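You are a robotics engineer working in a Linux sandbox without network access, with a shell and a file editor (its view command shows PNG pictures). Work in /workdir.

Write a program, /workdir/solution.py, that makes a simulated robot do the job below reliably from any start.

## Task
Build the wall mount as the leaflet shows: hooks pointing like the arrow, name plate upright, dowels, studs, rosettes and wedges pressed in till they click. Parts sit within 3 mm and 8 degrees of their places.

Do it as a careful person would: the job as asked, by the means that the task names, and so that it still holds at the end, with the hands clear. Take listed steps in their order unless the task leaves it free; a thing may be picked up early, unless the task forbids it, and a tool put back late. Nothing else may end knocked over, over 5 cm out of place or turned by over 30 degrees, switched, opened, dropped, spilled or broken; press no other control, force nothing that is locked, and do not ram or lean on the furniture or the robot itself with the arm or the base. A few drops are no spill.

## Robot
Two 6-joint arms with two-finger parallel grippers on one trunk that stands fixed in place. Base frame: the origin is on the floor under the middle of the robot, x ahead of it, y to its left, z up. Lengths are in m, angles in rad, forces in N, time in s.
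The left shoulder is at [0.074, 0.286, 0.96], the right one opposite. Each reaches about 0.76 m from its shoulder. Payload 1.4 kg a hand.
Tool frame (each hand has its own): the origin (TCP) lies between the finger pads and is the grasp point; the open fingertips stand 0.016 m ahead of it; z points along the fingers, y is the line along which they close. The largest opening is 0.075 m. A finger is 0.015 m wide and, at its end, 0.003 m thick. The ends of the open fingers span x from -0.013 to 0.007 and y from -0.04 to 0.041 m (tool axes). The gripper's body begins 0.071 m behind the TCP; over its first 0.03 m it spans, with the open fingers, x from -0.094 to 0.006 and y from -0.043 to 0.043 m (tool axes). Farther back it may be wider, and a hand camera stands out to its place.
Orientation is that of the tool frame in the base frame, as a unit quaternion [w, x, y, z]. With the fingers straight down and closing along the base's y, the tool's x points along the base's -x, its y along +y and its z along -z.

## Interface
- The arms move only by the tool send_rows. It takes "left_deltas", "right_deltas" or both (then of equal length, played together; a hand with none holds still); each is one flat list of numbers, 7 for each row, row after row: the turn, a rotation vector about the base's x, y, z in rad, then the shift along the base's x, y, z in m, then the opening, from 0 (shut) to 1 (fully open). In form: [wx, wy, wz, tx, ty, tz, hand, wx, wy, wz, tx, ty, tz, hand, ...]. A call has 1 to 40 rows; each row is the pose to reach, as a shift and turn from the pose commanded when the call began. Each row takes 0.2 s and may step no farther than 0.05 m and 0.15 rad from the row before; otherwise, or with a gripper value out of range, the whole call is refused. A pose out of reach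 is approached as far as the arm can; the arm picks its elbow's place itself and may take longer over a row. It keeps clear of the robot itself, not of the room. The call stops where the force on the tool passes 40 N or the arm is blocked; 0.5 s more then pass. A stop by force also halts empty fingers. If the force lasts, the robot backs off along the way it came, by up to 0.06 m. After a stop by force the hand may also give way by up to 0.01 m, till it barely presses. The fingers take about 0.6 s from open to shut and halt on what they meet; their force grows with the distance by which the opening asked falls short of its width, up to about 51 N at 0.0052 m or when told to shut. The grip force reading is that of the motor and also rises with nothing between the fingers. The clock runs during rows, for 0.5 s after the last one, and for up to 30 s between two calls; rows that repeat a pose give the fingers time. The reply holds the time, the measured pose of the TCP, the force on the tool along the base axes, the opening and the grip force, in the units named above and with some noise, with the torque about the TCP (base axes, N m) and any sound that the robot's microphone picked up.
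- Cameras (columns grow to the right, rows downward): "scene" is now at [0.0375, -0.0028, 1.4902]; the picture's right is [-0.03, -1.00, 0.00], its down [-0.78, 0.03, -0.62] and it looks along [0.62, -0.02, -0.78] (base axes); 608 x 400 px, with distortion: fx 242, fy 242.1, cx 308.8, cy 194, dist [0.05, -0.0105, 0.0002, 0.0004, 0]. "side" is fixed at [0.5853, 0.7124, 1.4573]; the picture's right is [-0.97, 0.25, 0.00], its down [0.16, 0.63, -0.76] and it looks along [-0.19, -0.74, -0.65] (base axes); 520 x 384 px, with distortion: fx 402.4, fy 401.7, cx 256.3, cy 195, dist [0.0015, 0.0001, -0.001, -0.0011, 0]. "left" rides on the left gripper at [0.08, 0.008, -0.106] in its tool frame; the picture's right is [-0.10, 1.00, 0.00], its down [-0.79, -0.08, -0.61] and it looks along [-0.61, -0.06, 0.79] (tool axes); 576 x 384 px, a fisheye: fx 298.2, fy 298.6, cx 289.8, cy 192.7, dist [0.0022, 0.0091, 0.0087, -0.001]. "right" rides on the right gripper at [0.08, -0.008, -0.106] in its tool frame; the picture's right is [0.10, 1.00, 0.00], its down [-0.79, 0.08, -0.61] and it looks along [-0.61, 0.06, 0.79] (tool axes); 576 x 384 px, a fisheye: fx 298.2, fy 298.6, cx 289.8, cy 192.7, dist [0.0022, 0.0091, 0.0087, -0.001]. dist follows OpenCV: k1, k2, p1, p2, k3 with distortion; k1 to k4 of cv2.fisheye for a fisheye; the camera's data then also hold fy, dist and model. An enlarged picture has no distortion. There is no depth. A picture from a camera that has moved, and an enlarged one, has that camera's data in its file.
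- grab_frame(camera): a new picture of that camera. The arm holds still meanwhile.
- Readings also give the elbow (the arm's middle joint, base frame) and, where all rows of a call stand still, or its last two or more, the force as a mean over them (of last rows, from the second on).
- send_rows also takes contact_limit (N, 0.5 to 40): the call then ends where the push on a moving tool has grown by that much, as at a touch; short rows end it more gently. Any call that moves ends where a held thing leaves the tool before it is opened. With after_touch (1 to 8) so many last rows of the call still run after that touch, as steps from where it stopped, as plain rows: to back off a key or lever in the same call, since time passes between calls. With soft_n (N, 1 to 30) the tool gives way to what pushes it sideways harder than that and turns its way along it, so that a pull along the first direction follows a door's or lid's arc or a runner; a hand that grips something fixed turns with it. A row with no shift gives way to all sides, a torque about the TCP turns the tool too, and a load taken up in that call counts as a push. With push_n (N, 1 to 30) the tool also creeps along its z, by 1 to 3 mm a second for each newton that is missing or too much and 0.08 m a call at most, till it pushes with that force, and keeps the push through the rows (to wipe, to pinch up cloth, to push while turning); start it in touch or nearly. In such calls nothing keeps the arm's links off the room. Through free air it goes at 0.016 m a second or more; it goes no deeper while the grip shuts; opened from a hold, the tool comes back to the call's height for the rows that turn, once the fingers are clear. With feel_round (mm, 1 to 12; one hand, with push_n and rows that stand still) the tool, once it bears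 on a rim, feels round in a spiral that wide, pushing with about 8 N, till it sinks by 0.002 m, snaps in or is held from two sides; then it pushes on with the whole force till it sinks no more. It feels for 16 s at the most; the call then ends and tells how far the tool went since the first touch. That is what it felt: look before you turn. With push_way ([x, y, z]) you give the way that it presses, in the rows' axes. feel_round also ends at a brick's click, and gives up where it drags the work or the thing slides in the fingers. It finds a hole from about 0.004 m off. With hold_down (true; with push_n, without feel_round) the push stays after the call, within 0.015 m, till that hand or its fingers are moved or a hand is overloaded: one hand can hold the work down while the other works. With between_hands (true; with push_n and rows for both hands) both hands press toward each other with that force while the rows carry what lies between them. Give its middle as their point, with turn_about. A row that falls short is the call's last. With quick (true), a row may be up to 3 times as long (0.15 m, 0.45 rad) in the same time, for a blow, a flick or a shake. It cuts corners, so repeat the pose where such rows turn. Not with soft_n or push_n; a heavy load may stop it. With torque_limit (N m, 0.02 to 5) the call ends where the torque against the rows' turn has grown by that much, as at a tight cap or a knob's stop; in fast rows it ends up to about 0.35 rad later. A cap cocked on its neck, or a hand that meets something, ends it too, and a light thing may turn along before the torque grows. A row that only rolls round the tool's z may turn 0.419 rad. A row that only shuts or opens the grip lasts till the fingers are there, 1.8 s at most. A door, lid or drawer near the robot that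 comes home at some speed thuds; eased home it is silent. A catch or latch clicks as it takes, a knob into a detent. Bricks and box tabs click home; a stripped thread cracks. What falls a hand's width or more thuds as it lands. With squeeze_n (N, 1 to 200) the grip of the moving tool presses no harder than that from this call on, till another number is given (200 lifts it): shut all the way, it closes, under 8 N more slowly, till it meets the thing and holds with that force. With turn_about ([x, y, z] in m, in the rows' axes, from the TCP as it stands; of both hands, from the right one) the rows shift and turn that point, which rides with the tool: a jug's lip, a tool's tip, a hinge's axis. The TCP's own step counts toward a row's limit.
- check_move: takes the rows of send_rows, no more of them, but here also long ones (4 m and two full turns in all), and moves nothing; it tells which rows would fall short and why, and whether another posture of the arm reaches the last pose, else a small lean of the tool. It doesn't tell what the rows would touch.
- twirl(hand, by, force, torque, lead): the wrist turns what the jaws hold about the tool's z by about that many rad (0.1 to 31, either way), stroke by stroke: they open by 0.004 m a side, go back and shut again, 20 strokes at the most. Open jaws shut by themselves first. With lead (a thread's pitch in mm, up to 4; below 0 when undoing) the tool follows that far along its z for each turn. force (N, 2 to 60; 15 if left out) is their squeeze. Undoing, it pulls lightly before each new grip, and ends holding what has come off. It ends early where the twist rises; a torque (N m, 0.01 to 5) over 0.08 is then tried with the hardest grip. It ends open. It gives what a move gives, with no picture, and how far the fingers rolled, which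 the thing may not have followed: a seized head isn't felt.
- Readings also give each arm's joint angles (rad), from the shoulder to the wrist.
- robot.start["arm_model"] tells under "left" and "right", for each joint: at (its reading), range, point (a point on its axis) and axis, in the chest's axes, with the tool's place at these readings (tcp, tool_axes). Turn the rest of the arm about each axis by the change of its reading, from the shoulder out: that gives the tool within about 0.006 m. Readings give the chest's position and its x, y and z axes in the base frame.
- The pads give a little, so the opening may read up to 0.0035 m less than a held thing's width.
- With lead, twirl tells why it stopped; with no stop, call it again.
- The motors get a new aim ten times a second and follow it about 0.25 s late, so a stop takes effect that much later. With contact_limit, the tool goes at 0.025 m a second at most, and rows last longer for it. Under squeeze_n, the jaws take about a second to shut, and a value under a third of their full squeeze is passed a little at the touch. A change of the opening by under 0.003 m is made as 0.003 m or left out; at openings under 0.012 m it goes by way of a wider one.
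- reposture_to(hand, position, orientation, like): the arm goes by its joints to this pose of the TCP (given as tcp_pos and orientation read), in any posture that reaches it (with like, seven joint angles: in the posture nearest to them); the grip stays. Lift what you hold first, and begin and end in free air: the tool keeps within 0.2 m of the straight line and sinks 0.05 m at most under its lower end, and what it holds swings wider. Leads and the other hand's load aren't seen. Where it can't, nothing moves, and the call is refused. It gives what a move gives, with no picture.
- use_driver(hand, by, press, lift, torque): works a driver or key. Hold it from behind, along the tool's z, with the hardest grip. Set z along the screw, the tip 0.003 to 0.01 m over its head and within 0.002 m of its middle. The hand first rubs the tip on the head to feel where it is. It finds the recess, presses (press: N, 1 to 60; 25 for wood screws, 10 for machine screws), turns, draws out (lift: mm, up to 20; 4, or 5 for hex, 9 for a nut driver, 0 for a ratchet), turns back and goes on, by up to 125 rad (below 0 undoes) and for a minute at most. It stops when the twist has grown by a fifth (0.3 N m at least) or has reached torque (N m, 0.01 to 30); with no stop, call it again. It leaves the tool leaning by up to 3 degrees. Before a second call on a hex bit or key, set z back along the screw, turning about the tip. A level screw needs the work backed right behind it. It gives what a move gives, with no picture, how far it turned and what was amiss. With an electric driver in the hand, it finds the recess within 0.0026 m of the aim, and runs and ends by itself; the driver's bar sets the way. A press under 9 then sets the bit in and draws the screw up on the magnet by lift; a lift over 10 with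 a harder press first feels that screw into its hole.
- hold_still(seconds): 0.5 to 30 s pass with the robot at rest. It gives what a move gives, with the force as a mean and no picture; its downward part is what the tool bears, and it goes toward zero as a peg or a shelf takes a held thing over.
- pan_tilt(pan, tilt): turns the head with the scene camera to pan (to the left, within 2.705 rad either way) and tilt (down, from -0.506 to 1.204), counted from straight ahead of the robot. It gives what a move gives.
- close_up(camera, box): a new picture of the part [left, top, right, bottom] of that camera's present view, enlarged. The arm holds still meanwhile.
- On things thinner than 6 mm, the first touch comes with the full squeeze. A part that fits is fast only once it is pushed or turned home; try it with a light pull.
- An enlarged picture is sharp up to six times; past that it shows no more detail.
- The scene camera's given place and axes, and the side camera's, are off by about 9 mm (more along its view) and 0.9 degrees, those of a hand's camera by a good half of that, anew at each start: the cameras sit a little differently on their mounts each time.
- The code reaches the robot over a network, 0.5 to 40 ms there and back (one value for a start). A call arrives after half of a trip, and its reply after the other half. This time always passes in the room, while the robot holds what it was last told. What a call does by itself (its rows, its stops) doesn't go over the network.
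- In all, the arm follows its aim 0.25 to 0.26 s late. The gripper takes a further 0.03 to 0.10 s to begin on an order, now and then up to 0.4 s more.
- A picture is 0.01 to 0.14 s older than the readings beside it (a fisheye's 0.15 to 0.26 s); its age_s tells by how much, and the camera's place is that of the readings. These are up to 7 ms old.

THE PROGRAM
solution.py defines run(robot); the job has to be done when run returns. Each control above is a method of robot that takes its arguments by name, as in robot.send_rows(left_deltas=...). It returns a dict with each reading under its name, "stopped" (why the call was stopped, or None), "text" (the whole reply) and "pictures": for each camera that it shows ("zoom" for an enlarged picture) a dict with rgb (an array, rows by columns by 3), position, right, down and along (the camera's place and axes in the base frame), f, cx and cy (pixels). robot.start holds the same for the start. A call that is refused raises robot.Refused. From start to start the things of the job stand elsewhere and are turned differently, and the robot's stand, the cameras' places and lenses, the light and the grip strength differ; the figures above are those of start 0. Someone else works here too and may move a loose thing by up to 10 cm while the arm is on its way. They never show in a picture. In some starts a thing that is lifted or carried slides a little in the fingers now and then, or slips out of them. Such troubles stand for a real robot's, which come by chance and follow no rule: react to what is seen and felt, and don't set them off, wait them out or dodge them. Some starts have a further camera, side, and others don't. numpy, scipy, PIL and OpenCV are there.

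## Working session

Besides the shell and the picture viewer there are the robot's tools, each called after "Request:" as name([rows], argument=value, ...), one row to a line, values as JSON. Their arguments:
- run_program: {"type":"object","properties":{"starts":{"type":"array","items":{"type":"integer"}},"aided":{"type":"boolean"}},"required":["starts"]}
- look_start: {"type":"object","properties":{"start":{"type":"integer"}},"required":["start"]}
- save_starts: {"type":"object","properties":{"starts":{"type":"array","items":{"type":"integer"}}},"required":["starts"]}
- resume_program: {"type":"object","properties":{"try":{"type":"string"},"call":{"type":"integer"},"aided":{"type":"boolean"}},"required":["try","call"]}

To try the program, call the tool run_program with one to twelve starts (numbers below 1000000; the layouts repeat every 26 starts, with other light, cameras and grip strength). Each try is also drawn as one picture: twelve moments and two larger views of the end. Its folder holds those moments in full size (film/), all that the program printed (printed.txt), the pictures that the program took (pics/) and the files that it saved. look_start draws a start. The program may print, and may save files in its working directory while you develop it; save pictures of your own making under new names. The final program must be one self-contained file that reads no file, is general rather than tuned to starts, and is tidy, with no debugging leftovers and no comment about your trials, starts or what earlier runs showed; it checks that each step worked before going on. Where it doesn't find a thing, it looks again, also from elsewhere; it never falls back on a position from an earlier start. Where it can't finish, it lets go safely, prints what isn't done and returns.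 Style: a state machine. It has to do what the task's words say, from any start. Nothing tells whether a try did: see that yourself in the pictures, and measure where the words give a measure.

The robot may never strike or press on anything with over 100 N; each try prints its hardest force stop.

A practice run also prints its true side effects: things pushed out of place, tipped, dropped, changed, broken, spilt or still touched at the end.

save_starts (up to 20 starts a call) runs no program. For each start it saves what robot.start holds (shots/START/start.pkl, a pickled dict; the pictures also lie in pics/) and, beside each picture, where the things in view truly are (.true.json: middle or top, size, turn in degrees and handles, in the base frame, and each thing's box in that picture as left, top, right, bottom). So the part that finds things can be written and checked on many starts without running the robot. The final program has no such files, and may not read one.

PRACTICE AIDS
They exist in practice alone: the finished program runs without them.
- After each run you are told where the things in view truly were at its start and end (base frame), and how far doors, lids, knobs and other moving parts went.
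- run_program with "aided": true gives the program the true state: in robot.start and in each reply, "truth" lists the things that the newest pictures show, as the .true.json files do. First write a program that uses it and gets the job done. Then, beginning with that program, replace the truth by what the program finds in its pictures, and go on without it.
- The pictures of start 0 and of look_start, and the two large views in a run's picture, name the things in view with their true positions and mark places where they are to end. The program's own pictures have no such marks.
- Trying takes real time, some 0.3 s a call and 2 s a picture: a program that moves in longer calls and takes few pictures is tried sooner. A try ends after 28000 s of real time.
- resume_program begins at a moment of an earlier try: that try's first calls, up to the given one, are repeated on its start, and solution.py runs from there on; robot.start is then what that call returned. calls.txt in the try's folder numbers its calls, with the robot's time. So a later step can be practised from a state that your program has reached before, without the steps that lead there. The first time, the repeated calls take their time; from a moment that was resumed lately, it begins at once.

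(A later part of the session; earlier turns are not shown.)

```bash
cd /workdir && cat src/65_bench.py src/58_planning.py src/46_grips.py
```

```text
# ---------------------------------------------------------------- the things on the table

class Bench:
    """What is known about the table and the parts on it."""
    FINDING_ORDER = (BATTEN, HOOK, PLATE, WEDGE, ROSETTE, STUD, DOWEL)

    def __init__(self, base, leaflet, parts=None):
        self.leaflet = [(LEAFLET, leaflet)]
        self.ground = BARE_TRAY.plus(self.leaflet)
        self.ground.fill(apply(base, box_corners((-0.2, 0.172), (-0.44, 0.44), [0])), 0.125)
        self.ground.fill(box_corners((-1, 1), (-1, WALL), [0]), 1)
        self.parts, self.failures, self.doubts = parts or [], [], []
        self.latest, self.calm, self.count_when_calm = None, None, 0

    def things(self, without=None):
        return shapes_of(part for part in self.parts if part is not without)

    def relief(self, without=None):
        return self.ground.plus(self.things(without))

    def surroundings(self, without=None):
        return Surroundings(self.relief(without), self.failures)

    def loose(self, kind=None):
        return [part for part in self.parts if part.place is None and kind in (None, part.kind)]

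    def missing(self, kind):
        return kind.count - sum(part.kind is kind for part in self.parts)

    def doubted(self, kind):
        return sum(part.kind is kind for part in self.doubts)

    def open_places(self):
        """The empty places of the first step that has any."""
        taken = [part.place for part in self.parts]
        return next(filter(None, ([place for place in stage if place not in taken] for stage in STAGES)), [])

    def place_taken_by(self, part):
        """The empty place in which a loose part stands already, or None."""
        return next((place for place in self.open_places() if place.kind is part.kind and place.takes(part.pose)), None)

    def take_stock(self, view, covers=(), hints=()):
        """Checks the loose parts against a view straight down, and looks for those that are missing.

        A view without covers is the head camera's, and is compared with the calm one. Without hints, what is
        missing is put down where it is likeliest, as a doubtful part.
        """
        finder = Finder(view, [part for part in self.parts if part.place], [*self.leaflet, *covers], self.doubts,
                        None if covers else self.calm)
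        for part in sorted(self.loose(), key=lambda part: np.linalg.norm(part.middle - view.eye)):
            merit = finder.confirm(part)
            unchanged = not covers and part.seen_closely and finder.unchanged(part)
            if merit is None or merit > 0.3 or unchanged or covers and part.seen_closely:
                finder.accept(part)
            if merit is None or merit < 0.5: log("confirm", part.kind.name, part.middle / MM, merit, unchanged)  # dev
        self.parts = finder.parts
        known = len(self.parts)
        for sure in (True,) if hints else (True, False):
            for kind in filter(self.missing, self.FINDING_ORDER):
                least = 0.45 if sure else min(0.1 + 0.05 * self.doubted(kind), 0.4)
                finder.find(kind, self.missing(kind), least, hints)
        for part in self.parts[known:]:
            part.doubtful = part.merit < 0.5 or self.calm is not None and not covers
        if not covers:
            self.latest = finder.evidence.light
        for part in self.parts[known:]: log("found", part.kind.name, part.merit, (part.middle / MM).round(1), part.pose[:3, 2].round(2), yaw_of(part.pose) / DEG)  # dev
        if len(self.parts) != known or known < 19: snap("stock", view, self.things(), 1)  # dev

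    def settle(self):
        """Takes the head camera's latest view as the calm one, unless parts have gone missing."""
        if len(self.parts) >= self.count_when_calm:
            self.calm, self.count_when_calm = self.latest, len(self.parts)

    def guides_of(self, place):
        """The parts through and along which a part goes into this place."""
        placed = sorted((part for part in self.parts if part.place), key=lambda part: apart(part.pose, place.pose)[0])
        return [next(part for part in placed if part.kind is kind) for kind in place.guides]

    def play_at(self, place):
        """The shift and turn by which a place goes along with its guide."""
        if not place.guides:
            return np.zeros(6)
        guide = self.guides_of(place)[0]
        step = difference(guide.pose @ inverse(guide.place.pose) @ place.pose, place.pose)
        return step * (1, 1, 0, 0, 0, 1) * (0.4 if place.kind is STUD else 1)

    def next_transfer(self, places, arms):
        """The best next move of a part toward these places; None if there is none. Strays on the board go first."""
        kind = places[0].kind
        strays = [part for part in self.loose() if TRAY.solids[1].covers(part.skin, 3 * MM)]
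        for part in strays:
            transfer = plan_transfer(part, places if part.kind is kind else [], arms, self.surroundings(part), 4)
            if transfer:
                return transfer
        best = None
        for most, enough in ((1, 2.3), (4, 3.9)):
            for part in self.loose(kind):
                transfer = plan_transfer(part, places, arms, self.surroundings(part), most)
                if transfer and (best is None or transfer.cost < best.cost):
                    best = transfer
                if best and best.cost < enough:
                    return best
            if best and best.cost < 3.9:
                break
        return best
# ---------------------------------------------------------------- planning

# From roomy to tight: the play of each open finger, the room at its side in mm, the room below it, and the cost.
ROOMS = ((7 * MM, 4, 2.5 * MM, 0.0), (4.5 * MM, 2, 1.5 * MM, 0.35), (2.5 * MM, 1, 0.7 * MM, 1.1),
         (2 * MM, 0, 0.0, 4.0))
# How unsure it is to put a part down in each of its rests for a new grip; None where that isn't done.
UNSURE = {DOWEL: (0.3, 0.5), BATTEN: (0.2, None, None), PLATE: (0.2, 0.6, None), STUD: (None, 0.8, 0.8),
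          ROSETTE: (0.3, 0.3, 0.6, 0.6), HOOK: (0.2, 0.3, 0.3, 0.3, None, None), WEDGE: (0.9, 0.3, None, None)}

Station = namedtuple("Station", "pose tool play place")
Transfer = namedtuple("Transfer", "arm part width retreat source target cost")


class Surroundings:
    """The things that a hand has to keep clear of, and the tool poses at which something has gone wrong."""

    def __init__(self, relief, failures=()):
        self.relief, self.failures = relief, failures
        self.grown = [relief.grown(side) for _, side, _, _ in ROOMS]

    def room(self, tools, widths, retreats):
        """For each tool pose, the first of ROOMS that it has, also on its way back; len(ROOMS) if none."""
        def clear(chosen, k, points, shares):
            for share in shares:
                poses = (tools[chosen] @ pose(np.outer(retreats[chosen], -EZ * share))).astype(np.float32)
                chosen = chosen[self.grown[k].clearance(apply(poses, points)) > ROOMS[k][2]]
            return chosen

        found = np.full(len(tools), len(ROOMS))
        for width in np.unique(widths):
            chosen = np.flatnonzero((widths == width) & (self.grown[0].clearance(wrist_points(tools)) > 0))
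            for k in reversed(range(len(ROOMS))):
                gap = round((width + 2 * ROOMS[k][0]) / MM)
                chosen = clear(chosen, k, finger_points(gap, round(width / MM)), (0, 0.5, 1))
                if k >= 2:
                    chosen = clear(chosen, 0 if k == 2 else k, body_points(gap + (6 if k == 2 else 0)), (0, 1))
                found[chosen] = k
        return found

    def drawbacks(self, tools, points):
        """What it costs at each tool pose that the camera doesn't see these points, or that it has failed before."""
        costs = 1 - self.relief.openness(tools[:, :3] @ CAMERA, points[::len(points) // 9 + 1])
        for failure in self.failures:
            near = np.flatnonzero(np.linalg.norm(tools[:, :3, 3] - failure[:3, 3], axis=1) < 0.03)
            if len(near):
                far, turn = apart(tools[near], failure)
                costs[near] += 1.5 * np.exp(-(far / 0.015) ** 2 - (turn / 0.3) ** 2)
        return costs

    def free_spots(self, radius, count, highest):
        """Level spots up to that height with that much room around them, roomiest first, as (x, y, z)."""
        heights = self.relief.heights[::2, ::2]
        level = (cv2.dilate(heights, None) - cv2.erode(heights, None) < MM) & (heights < highest + MM)
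        x, y = np.moveaxis(np.moveaxis(np.indices(heights.shape), 0, -1) * 2 * MM + Relief.CORNER, -1, 0)
        level &= (x > MAT[0]) & (x < MAT[1]) & (np.abs(y) < MAT[2] + 0.1)
        room = cv2.distanceTransform(level.astype(np.uint8), cv2.DIST_L2, 3) * 2 * MM
        merit = np.where(room > radius, np.minimum(room, radius + 0.02) - 0.04 * np.hypot(x + 0.1, y) + 1, 0)
        spots = []
        while len(spots) < count and merit.max() > 0:
            best = np.unravel_index(merit.argmax(), merit.shape)
            spots.append((x[best], y[best], heights[best]))
            merit[np.hypot(x - x[best], y - y[best]) < 0.06] = 0
        return spots


def strain(arm, tools):
    """The cost of each tool pose for an arm: infinite out of reach, and rising toward the joints' limits."""
    margin = arm.margin(tools)
    return np.where(margin > 0.06, 0.5 * np.maximum(1 - margin / 0.4, 0) ** 2 + 5 * np.maximum(0.18 - margin, 0), np.inf)


class Stop:
    """A pose of a part, with what it costs each arm to hold it there in each grip."""

    def __init__(self, kind, grips, T, arms, toll=0.0, place=None, rise=0.02):
        poses = alike(kind, T)
        self.kind, self.pose, self.toll, self.place, self.grips = kind, T, toll, place, grips
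        up = poses[:, 2, :3]
        level = (np.abs(up @ grips.poses[:, :3, 1].T) < 0.52) & (up @ grips.poses[:, :3, 2].T < -0.4)
        which, self.grip = np.nonzero(level)
        self.poses = poses[which]
        self.tools = self.poses @ grips.poses[self.grip]
        floor = TABLE if place or toll == 0 else apply(T, kind.shape.corners)[:, 2].min()
        self.keep((self.tools[:, 2, :3] @ GRIPPER_CORNERS.T).min(1) + self.tools[:, 2, 3] > floor + 0.7 * MM)
        self.costs = np.array([np.maximum(strain(arm, self.tools), strain(arm, shifted(self.tools, EZ * rise)))
                               for arm in arms]) + 0.3 * (1 - self.tools[:, 2, 2] ** 2) * (2 if place else 1)
        self.rooms = None
        self.tabulate()

    def keep(self, chosen):
        self.grip, self.poses, self.tools = self.grip[chosen], self.poses[chosen], self.tools[chosen]

    def tabulate(self):
        reached = np.isfinite(self.costs).any(0)
        self.keep(reached)
        self.costs = self.costs[:, reached]
        self.rooms = None if self.rooms is None else self.rooms[reached]
        self.table = np.full((len(self.costs), len(self.grips.poses)), np.inf, np.float32)
        for row, costs in zip(self.table, self.costs):
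            np.minimum.at(row, self.grip, costs)

    def check(self, surroundings):
        """Adds what the things around cost; until then, the costs are hopeful."""
        self.rooms = surroundings.room(self.tools, self.grips.widths[self.grip], self.grips.retreats[self.grip])
        self.costs = self.costs + np.array([room[3] for room in ROOMS] + [np.inf])[self.rooms]
        self.tabulate()
        self.costs += 0.6 * surroundings.drawbacks(self.tools, apply(self.pose, self.kind.shape.skin))
        self.tabulate()

    def station(self, arm_index, grip):
        best = np.where(self.grip == grip, self.costs[arm_index], np.inf).argmin()
        return Station(self.poses[best], self.tools[best], ROOMS[self.rooms[best]][0], self.place)


def stops_between(kind, grips, arms, surroundings, on_board=True):
    """The poses in which a part may be put down to be taken anew; a pale one would hardly show on the board."""
    highest = BOARD if on_board and kind.colour != "pale" else 0
    stops = [Stop(kind, grips, T, arms, 0.4) for T in kind.seats
             if surroundings.relief.clearance(apply(T, kind.shape.skin)) > -MM]
    for rest, toll in zip(kind.rests, UNSURE[kind]):
        if toll is not None:
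            radius = np.linalg.norm(apply(rest.pose, kind.shape.corners)[:, :2], axis=1).max()
            for spot in surroundings.free_spots(min(radius, 0.045) + 8 * MM, 12, highest):
                for yaw in np.arange(0, max(rest.period, 0.1) - 0.01, np.pi / 6):
                    T = flat_pose(*spot, yaw) @ rest.pose
                    if surroundings.grown[0].clearance(apply(T, kind.shape.skin)) > -MM:
                        stops.append(Stop(kind, grips, T, arms, toll))
    return stops


def stops_at(places, grips, arms):
    """The poses in which a part may be let go at these places; short of home, it has to be pressed afterwards."""
    return [Stop(place.kind, grips, shifted(place.pose, EZ * short), arms, 0.8 * (short > 0) + short * 90, place,
                 place.travel + 5 * MM - short)
            for place in places for short in np.arange(0, place.travel - 4 * MM if place.clicks else MM, 3 * MM)]


def cheapest_route(start, stops, goals, surroundings, most):
    """The cost and the legs (arm's index, grip, stop, next stop) of the best way to a goal in so many legs at most."""
    weakness, nodes = start.grips.weakness + 1, [start, *stops, *goals]
    tolls = np.array([node.toll for node in nodes], np.float32)
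    tables = np.array([node.table for node in nodes]).reshape(len(nodes), -1)
    while True:
        left = np.where(np.arange(len(nodes)) > len(stops), tolls, np.inf)
        choices = []
        for _ in range(most):
            ahead = np.flatnonzero(np.isfinite(left))
            onward = tables[ahead] + left[ahead, None]
            totals = tables + (onward.min(0, initial=np.inf) + np.tile(weakness, 2)).astype(np.float32)
            choices.append((totals.argmin(1), ahead[onward.argmin(0)] if len(ahead) else None))
            left = np.where(np.arange(len(nodes)) > len(stops), tolls, totals.min(1) + tolls)
        if not np.isfinite(left[0]):
            return np.inf, []
        legs, visited = [], [0]
        for holds, targets in reversed(choices):
            if visited[-1] <= len(stops):
                hold = holds[visited[-1]]
                legs.append((*divmod(hold, len(weakness)), nodes[visited[-1]], nodes[targets[hold]]))
                visited.append(targets[hold])
        unchecked = [k for k in set(visited) if nodes[k].rooms is None]
        if not unchecked:
            return left[0], legs
        for k in unchecked:
            nodes[k].check(surroundings)
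            tables[k] = nodes[k].table.ravel()


def plan_transfer(part, places, arms, surroundings, most):
    """The first leg of the best way to bring a part to one of the places, or off the board if none are given."""
    kind, grips = part.kind, grips_of(part.kind)
    start = Stop(kind, grips, part.pose, arms)
    start.check(surroundings)
    if not len(start.tools):
        return None
    stops = stops_between(kind, grips, arms, surroundings) if most > 1 and places else []
    goals = stops_at(places, grips, arms) if places else stops_between(kind, grips, arms, surroundings, on_board=False)
    cost, legs = cheapest_route(start, stops, goals, surroundings, most)
    if not legs:
        return None
    log("route", kind.name, cost, [(int(a), (t.pose[:3, 3] / MM).round().tolist(), round(float(t.pose[2, 2]), 1)) for a, _, _, t in legs])  # dev
    arm, grip, source, target = legs[0]
    return Transfer(arms[arm], part, grips.widths[grip], grips.retreats[grip],
                    source.station(arm, grip), target.station(arm, grip), cost)


def plan_release(transfer, held, places, surroundings):
    """Where to let go of a part that lies in the tool frame at held: at one of the places, else on a free spot."""
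    kind, arms = transfer.part.kind, [transfer.arm]
    grips = SimpleNamespace(poses=inverse(held)[None], widths=np.array([transfer.width]),
                            retreats=np.array([transfer.retreat]))
    for stops in (lambda: stops_at(places, grips, arms), lambda: stops_between(kind, grips, arms, surroundings)):
        stops = [stop for stop in stops() if len(stop.tools)]
        for stop in stops:
            stop.check(surroundings)
        best = min(stops, key=lambda stop: stop.toll + stop.table.min(), default=None)
        if best and len(best.tools):
            return best.station(0, 0)
    return None


def cheapest_pose(arms, tools, costs):
    """The arm and the tool pose with the least of these costs; None if all are infinite."""
    arm, best = np.unravel_index(costs.argmin(), costs.shape)
    return (arms[arm], tools[best]) if np.isfinite(costs[arm, best]) else None


def plan_look(part, arms, surroundings):
    """The arm and the tool pose from which its camera sees a part best; None if there is none."""
    yaws, tilts, backs = box_corners(np.arange(-150, 151, 15) * DEG, np.arange(-20, 61, 10) * DEG, (0.075, 0.11, 0.15)).T
    tools = np.array([tool_pose(part.middle, yaw, tilt) @ pose((-0.015, 0, -back))
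                      for yaw, tilt, back in zip(yaws, tilts, backs)])
    costs = np.array([strain(arm, tools) for arm in arms]) + tilts ** 2 + 6 * backs
    clear = np.minimum(*map(surroundings.grown[0].clearance, (apply(tools, hand_points(FULL_GAP)), wrist_points(tools))))
    return cheapest_pose(arms, tools, np.where(clear > 0.015, costs + 2 * surroundings.drawbacks(tools, part.skin), np.inf))


def plan_touch(spot, gap, arms, surroundings, stroke=np.zeros(3)):
    """The arm and the tool pose with which a fingertip bears on a spot and can go on by the stroke; None if none can.

    With a gap, the fingers stand one behind the other along x, and the farther one bears.
    """
    tools = []
    for yaw, tilt, lean in itertools.product(np.arange(-150, 151, 15), np.arange(-30, 51, 5), np.arange(-45, 46, 5)):
        T = tool_pose((0, 0, 0), yaw * DEG, tilt * DEG) @ pose(R=rotation(EX * lean * DEG))
        if T[2, 2] < -0.6 and (not gap or abs(yaw) == 90):
            sides = gap / 2 + np.array([0, 3 * MM]) if gap else np.array([-3, 3]) * MM
            corners = apply(T, box_corners((FINGER[0, 1], FINGER_EDGE), sides * np.sign(T[0, 1] + 1e-9), [TIP]))
            lowness = np.exp((corners[:, 2].min() - corners[:, 2]) / MM)
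            tools.append(shifted(T, spot - np.average(corners, 0, lowness)))
    tools = np.array(tools)
    ways = [shifted(tools, by) for by in (0, stroke / 2, stroke, EZ * 0.02)]
    costs = np.array([np.max([strain(arm, way) for way in ways], axis=0) for arm in arms])
    costs += 2 * (1 - tools[:, 2, 2] ** 2) + 0.1 * (tools[:, 0, 0] + 1) + 0.3 * surroundings.drawbacks(tools, spot[None])
    fingers, body = finger_points(round(gap / MM), round(gap / MM)), body_points(round(gap / MM))
    tolls = np.full(len(tools), np.inf)
    for grown, (_, _, below, toll) in reversed(list(zip(surroundings.grown[:3], ROOMS))):
        clear = [np.minimum(grown.clearance(apply(way, fingers)), surroundings.grown[0].clearance(apply(way, body)))
                 for way in ways[:3 if stroke.any() else 1]]
        tolls[np.min(clear, axis=0) > below] = toll
    return cheapest_pose(arms, tools, costs + tolls)


def plan_drag(part, arms, surroundings):
    """The arm, the tool pose and the stroke with which a fingertip drags a part into the open; None if none can."""
    skin, relief = part.skin, surroundings.relief
    top = skin[(skin[:, 2] - np.linalg.norm((skin - part.middle)[:, :2], axis=1)).argmax()]
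    crowding = Relief(cv2.GaussianBlur(np.maximum(relief.heights - np.float32(skin[:, 2].min()), 0), (0, 0), 25))
    strokes = [stroke for length in (0.02, 0.04) for stroke in drum(0, 0, length, [0])
               if relief.clearance(skin + np.linspace(stroke / 8, stroke, 8)[:, None]).min() > -1.5 * MM]
    strokes.sort(key=lambda stroke: crowding.at(top + stroke) + 0.02 * np.linalg.norm((top + stroke)[:2] - (-0.12, 0)))
    for stroke in strokes[:4]:
        found = plan_touch(top, 0.0, arms, surroundings, stroke)
        if found:
            return *found, stroke
    return None
# ---------------------------------------------------------------- grips and places

PAD = np.array([(7, 16), (-5, 16), (-28, -9), (7, -9)], np.float32)
PAD_SPOTS = np.array([(3.5, 12.5), (-2.5, 12.5), (1, 11), (0.5, 7), (-2, 2)]) * MM


class Grips:
    """The ways to hold a kind of part: tool poses in the part's frame, their widths and their weakness, and
    how far back along the fingers the hand is clear of the part.

    Each pinch is the axis along which the fingers close, the width there, the corners of the faces that the pads
    may bear on, and the points on which to put the pads. Lengths are in millimetres.
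    """

    def __init__(self, kind, pinches):
        found = []
        for axis, width, (low, high), anchors in pinches:
            face = box_corners(*[np.arange(a, b + 0.1, 0.7) for a, b in zip(low, high)]) * MM
            face = face[::len(face) // 1500 + 1]
            for anchor, angle, (x, z) in itertools.product(anchors, np.arange(-180, 180, 5) * DEG, PAD_SPOTS):
                along = rotation(axis * angle) @ -(EX if axis[2] else EZ)
                T = pose(np.array(anchor) * MM, np.column_stack([np.cross(axis, along), axis, along])) @ pose((-x, 0, -z))
                hold = self.hold(apply(inverse(T), face)[:, ::2] / MM)
                skin = apply(inverse(T), kind.shape.skin)
                if hold > 2.5 and self.fits(skin, width * MM):
                    nearest = skin[np.abs(skin[:, 0]) < 0.012, 2].min()
                    weakness = 1.5 * max(1 - hold / 13, 0) ** 2 + 0.6 * abs(axis[2])
                    found.append((T, width * MM, weakness, TIP - nearest + 0.01))
        self.poses, self.widths, self.weakness, self.retreats = map(np.array, zip(*found))

    @staticmethod
    def hold(face):
        """How far the face stretches over the pad, leaving out the pad's border."""
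        normals = unit(np.roll(PAD, -1, 0) - PAD) @ [(0, 1), (-1, 0)]
        covered = face[(face @ normals.T - (PAD * normals).sum(1) > 1.5).all(1)]
        return np.linalg.norm(np.ptp(covered, axis=0)) if len(covered) else 0.0

    @staticmethod
    def fits(skin, width):
        """Whether the gripper can come in along its fingers without touching the part."""
        x, y, z = skin.T
        far, thick = (np.interp(-z, -FINGER[:, 0], FINGER[:, column]) for column in (1, 2))
        beside = (np.abs(y) > width / 2 + 0.3 * MM) & (np.abs(y) < width / 2 + thick + 0.01)
        beside &= (z < TIP + 2 * MM) & (x < FINGER_EDGE + 2 * MM) & (x > far - 3 * MM)
        return not (beside | ((z < -0.05) & (x < 0.02)) | ((z < -0.09) & (x < 0.11))).any()


def along_z(*heights):
    return [(0, 0, z) for z in heights]


def end_on(length, x, y):
    """The pinches that hold a part by its two ends."""
    return [(way * EZ, length, ((-x, -y, length / 2), (x, y, length / 2)), along_z(length / 2)) for way in (1, -1)]


PINCHES = {
    DOWEL: [(EY, 12, ((0, 0, 1.5), (0, 0, 32.5)), along_z(17, 23, 29)), end_on(34, 3, 3)[0]],
    BATTEN: [(EY, 40, ((-45, 0, 0), (45, 0, 14)), [(x, 0, z) for x in (-15, 0, 15) for z in (7, 10)]),
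             (EX, 49.2, ((0, -10, 0), (0, 10, 14)), [(0, y, z) for y in (-2.5, 0, 2.5) for z in (9, 12)])],
    PLATE: [(way * EX, 32, ((0, -30, 0), (0, 30, 9)), [(0, y, z) for y in (-8, 8) for z in (5, 7.5)])
            for way in (1, -1)],
    STUD: [(EY, 14, ((0, 0, 19), (0, 0, 27)), along_z(21, 23, 25)), *end_on(30, 2, 2)],
    ROSETTE: [(EY, 28, ((0, 0, 11), (0, 0, 20)), along_z(13.5, 15.5, 17.5)), *end_on(26, 2, 2)],
    HOOK: [pinch for way in (1, -1) for pinch in (
        (way * EY, 19, ((-12, 0, 0), (12, 0, 68)), along_z(35, 48, 59)),
        (way * EX, 24, ((0, -9.5, 0), (0, 9.5, 49)), along_z(24, 33)),
        (way * EX, 40, ((8, -9.5, 58), (8, 9.5, 62)), [(8, 0, 58)]))],
    WEDGE: [(EY, 18, ((-3.5, 0, 11), (3.5, 0, 36)), [(0, 0, 22), (0, 0, 31), (-1.5, 0, 33), (-3, 0, 33)]),
            (EX, 7, ((0, -9, 11), (0, 9, 36)), along_z(22, 30)), *end_on(36, 2, 8)]}


@functools.lru_cache(maxsize=None)
def grips_of(kind):
    return Grips(kind, PINCHES[kind])


def is_round(kind):
    return kind.rests[0].period == 0


def alike(kind, T):
    """The poses in which the part would fill the same space as at T, as far as they matter for a grip."""
    spins = [0] if kind in (PLATE, HOOK) else [0, np.pi]
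    if is_round(kind) and abs(T[2, 2]) > 0.97:
        spins = np.arange(24) * np.pi / 12
    elif is_round(kind):
        T = T @ flat_pose(0, 0, 0, np.arctan2(T[2, 1], T[2, 0]))
    poses = [T @ flat_pose(0, 0, 0, spin) for spin in spins]
    if kind in (DOWEL, BATTEN):
        poses += [U @ pose(2 * kind.shape.middle, rotation(EY * np.pi)) for U in poses]
    return np.array(poses)


def turned_over(kind, T):
    """The poses that may be mistaken for T from afar, since the part fills much the same box in them."""
    level = unit(T[:3, np.abs(T[2, :3]).argmin()] * (1, 1, 0))
    axes = [EZ, level, np.cross(EZ, level)] if kind in (STUD, ROSETTE, HOOK, WEDGE) else []
    return [nudged(T, np.r_[0, 0, 0, axis * np.pi], apply(T, kind.shape.middle)) for axis in axes]


class Place:
    """Where a part belongs: its pose there, how far it slides in from above, and whether it clicks.

    Its guides are the kind of part through which it goes, and then the kind along which it slides.
    """

    def __init__(self, kind, x, y, z, travel, clicks=False, guides=()):
        self.kind, self.pose, self.travel, self.clicks, self.guides = kind, flat_pose(x, y, z), travel, clicks, guides

    def mouth(self, height):
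        """The pose at that height over the one in which the part begins to enter; in a slot, that is farther back."""
        behind = {HOOK: 1.5 * MM, WEDGE: 0.7 * MM + max(height - 3 * MM, 0) / 2}.get(self.kind, 0)
        return shifted(self.pose, (-behind, 0, self.travel + height))

    @property
    def last_rim(self):
        """The part's height below which it has passed the mouths of all its holes."""
        return BOARD if self.kind is STUD else self.pose[2, 3] + self.travel

    def nearest(self, T):
        """Of the poses that fill the same space as T, the one that is turned most like this place."""
        poses = alike(self.kind, T)
        best = poses[apart(poses, self.pose)[1].argmin()]
        return best @ flat_pose(0, 0, 0, -yaw_of(best)) if is_round(self.kind) else best

    def takes(self, T):
        """Whether a part at T is in this place, though maybe not yet all the way down."""
        step = difference(self.nearest(T), self.pose)
        spots = np.c_[STUD_HOLES, (0, 0)] if self.kind is PLATE else np.zeros((1, 3))
        aside = np.linalg.norm((apply(self.nearest(T), spots) - apply(self.pose, spots))[:, :2], axis=1).max()
        return (aside < (1.5 if self.kind is PLATE else 3) * MM and -3 * MM < step[2] < max(self.travel - 2 * MM, 2 * MM)
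                and np.linalg.norm(step[3:]) < (7 if step[2] < 2 * MM else 14) * DEG)


SLOTS = [(x, y) for x in (0.041, -0.041) for y in (0.075, -0.075)]
# The leaflet's steps. Within a step, far places come before near ones, whose parts would be in the hand's way.
STAGES = [[Place(DOWEL, x, y, 6 * MM, 13 * MM, True) for x, y in DOWEL_HOLES[:2]],
          [Place(DOWEL, x, y, 6 * MM, 13 * MM, True) for x, y in DOWEL_HOLES[2:]],
          [Place(BATTEN, 0, y, BOARD, 21 * MM) for y in (0.075, -0.075)],
          [Place(PLATE, 0, 0, BOARD, 0)],
          [Place(STUD, x, y, 9 * MM, 19 * MM, True, [PLATE]) for x, y in STUD_HOLES],
          [Place(ROSETTE, x, y, 8 * MM, 11 * MM, True) for x, y in ROSETTE_HOLES],
          [Place(HOOK, x + 3.4 * MM, y, BOARD, 14 * MM, guides=[BATTEN]) for x, y in SLOTS[:2]],
          [Place(HOOK, x + 3.4 * MM, y, BOARD, 14 * MM, guides=[BATTEN]) for x, y in SLOTS[2:]],
          [Place(WEDGE, x - 12.5 * MM, y, BOARD, 14 * MM, True, [BATTEN, HOOK]) for x, y in SLOTS]]
PLACES = [place for stage in STAGES for place in stage]
```

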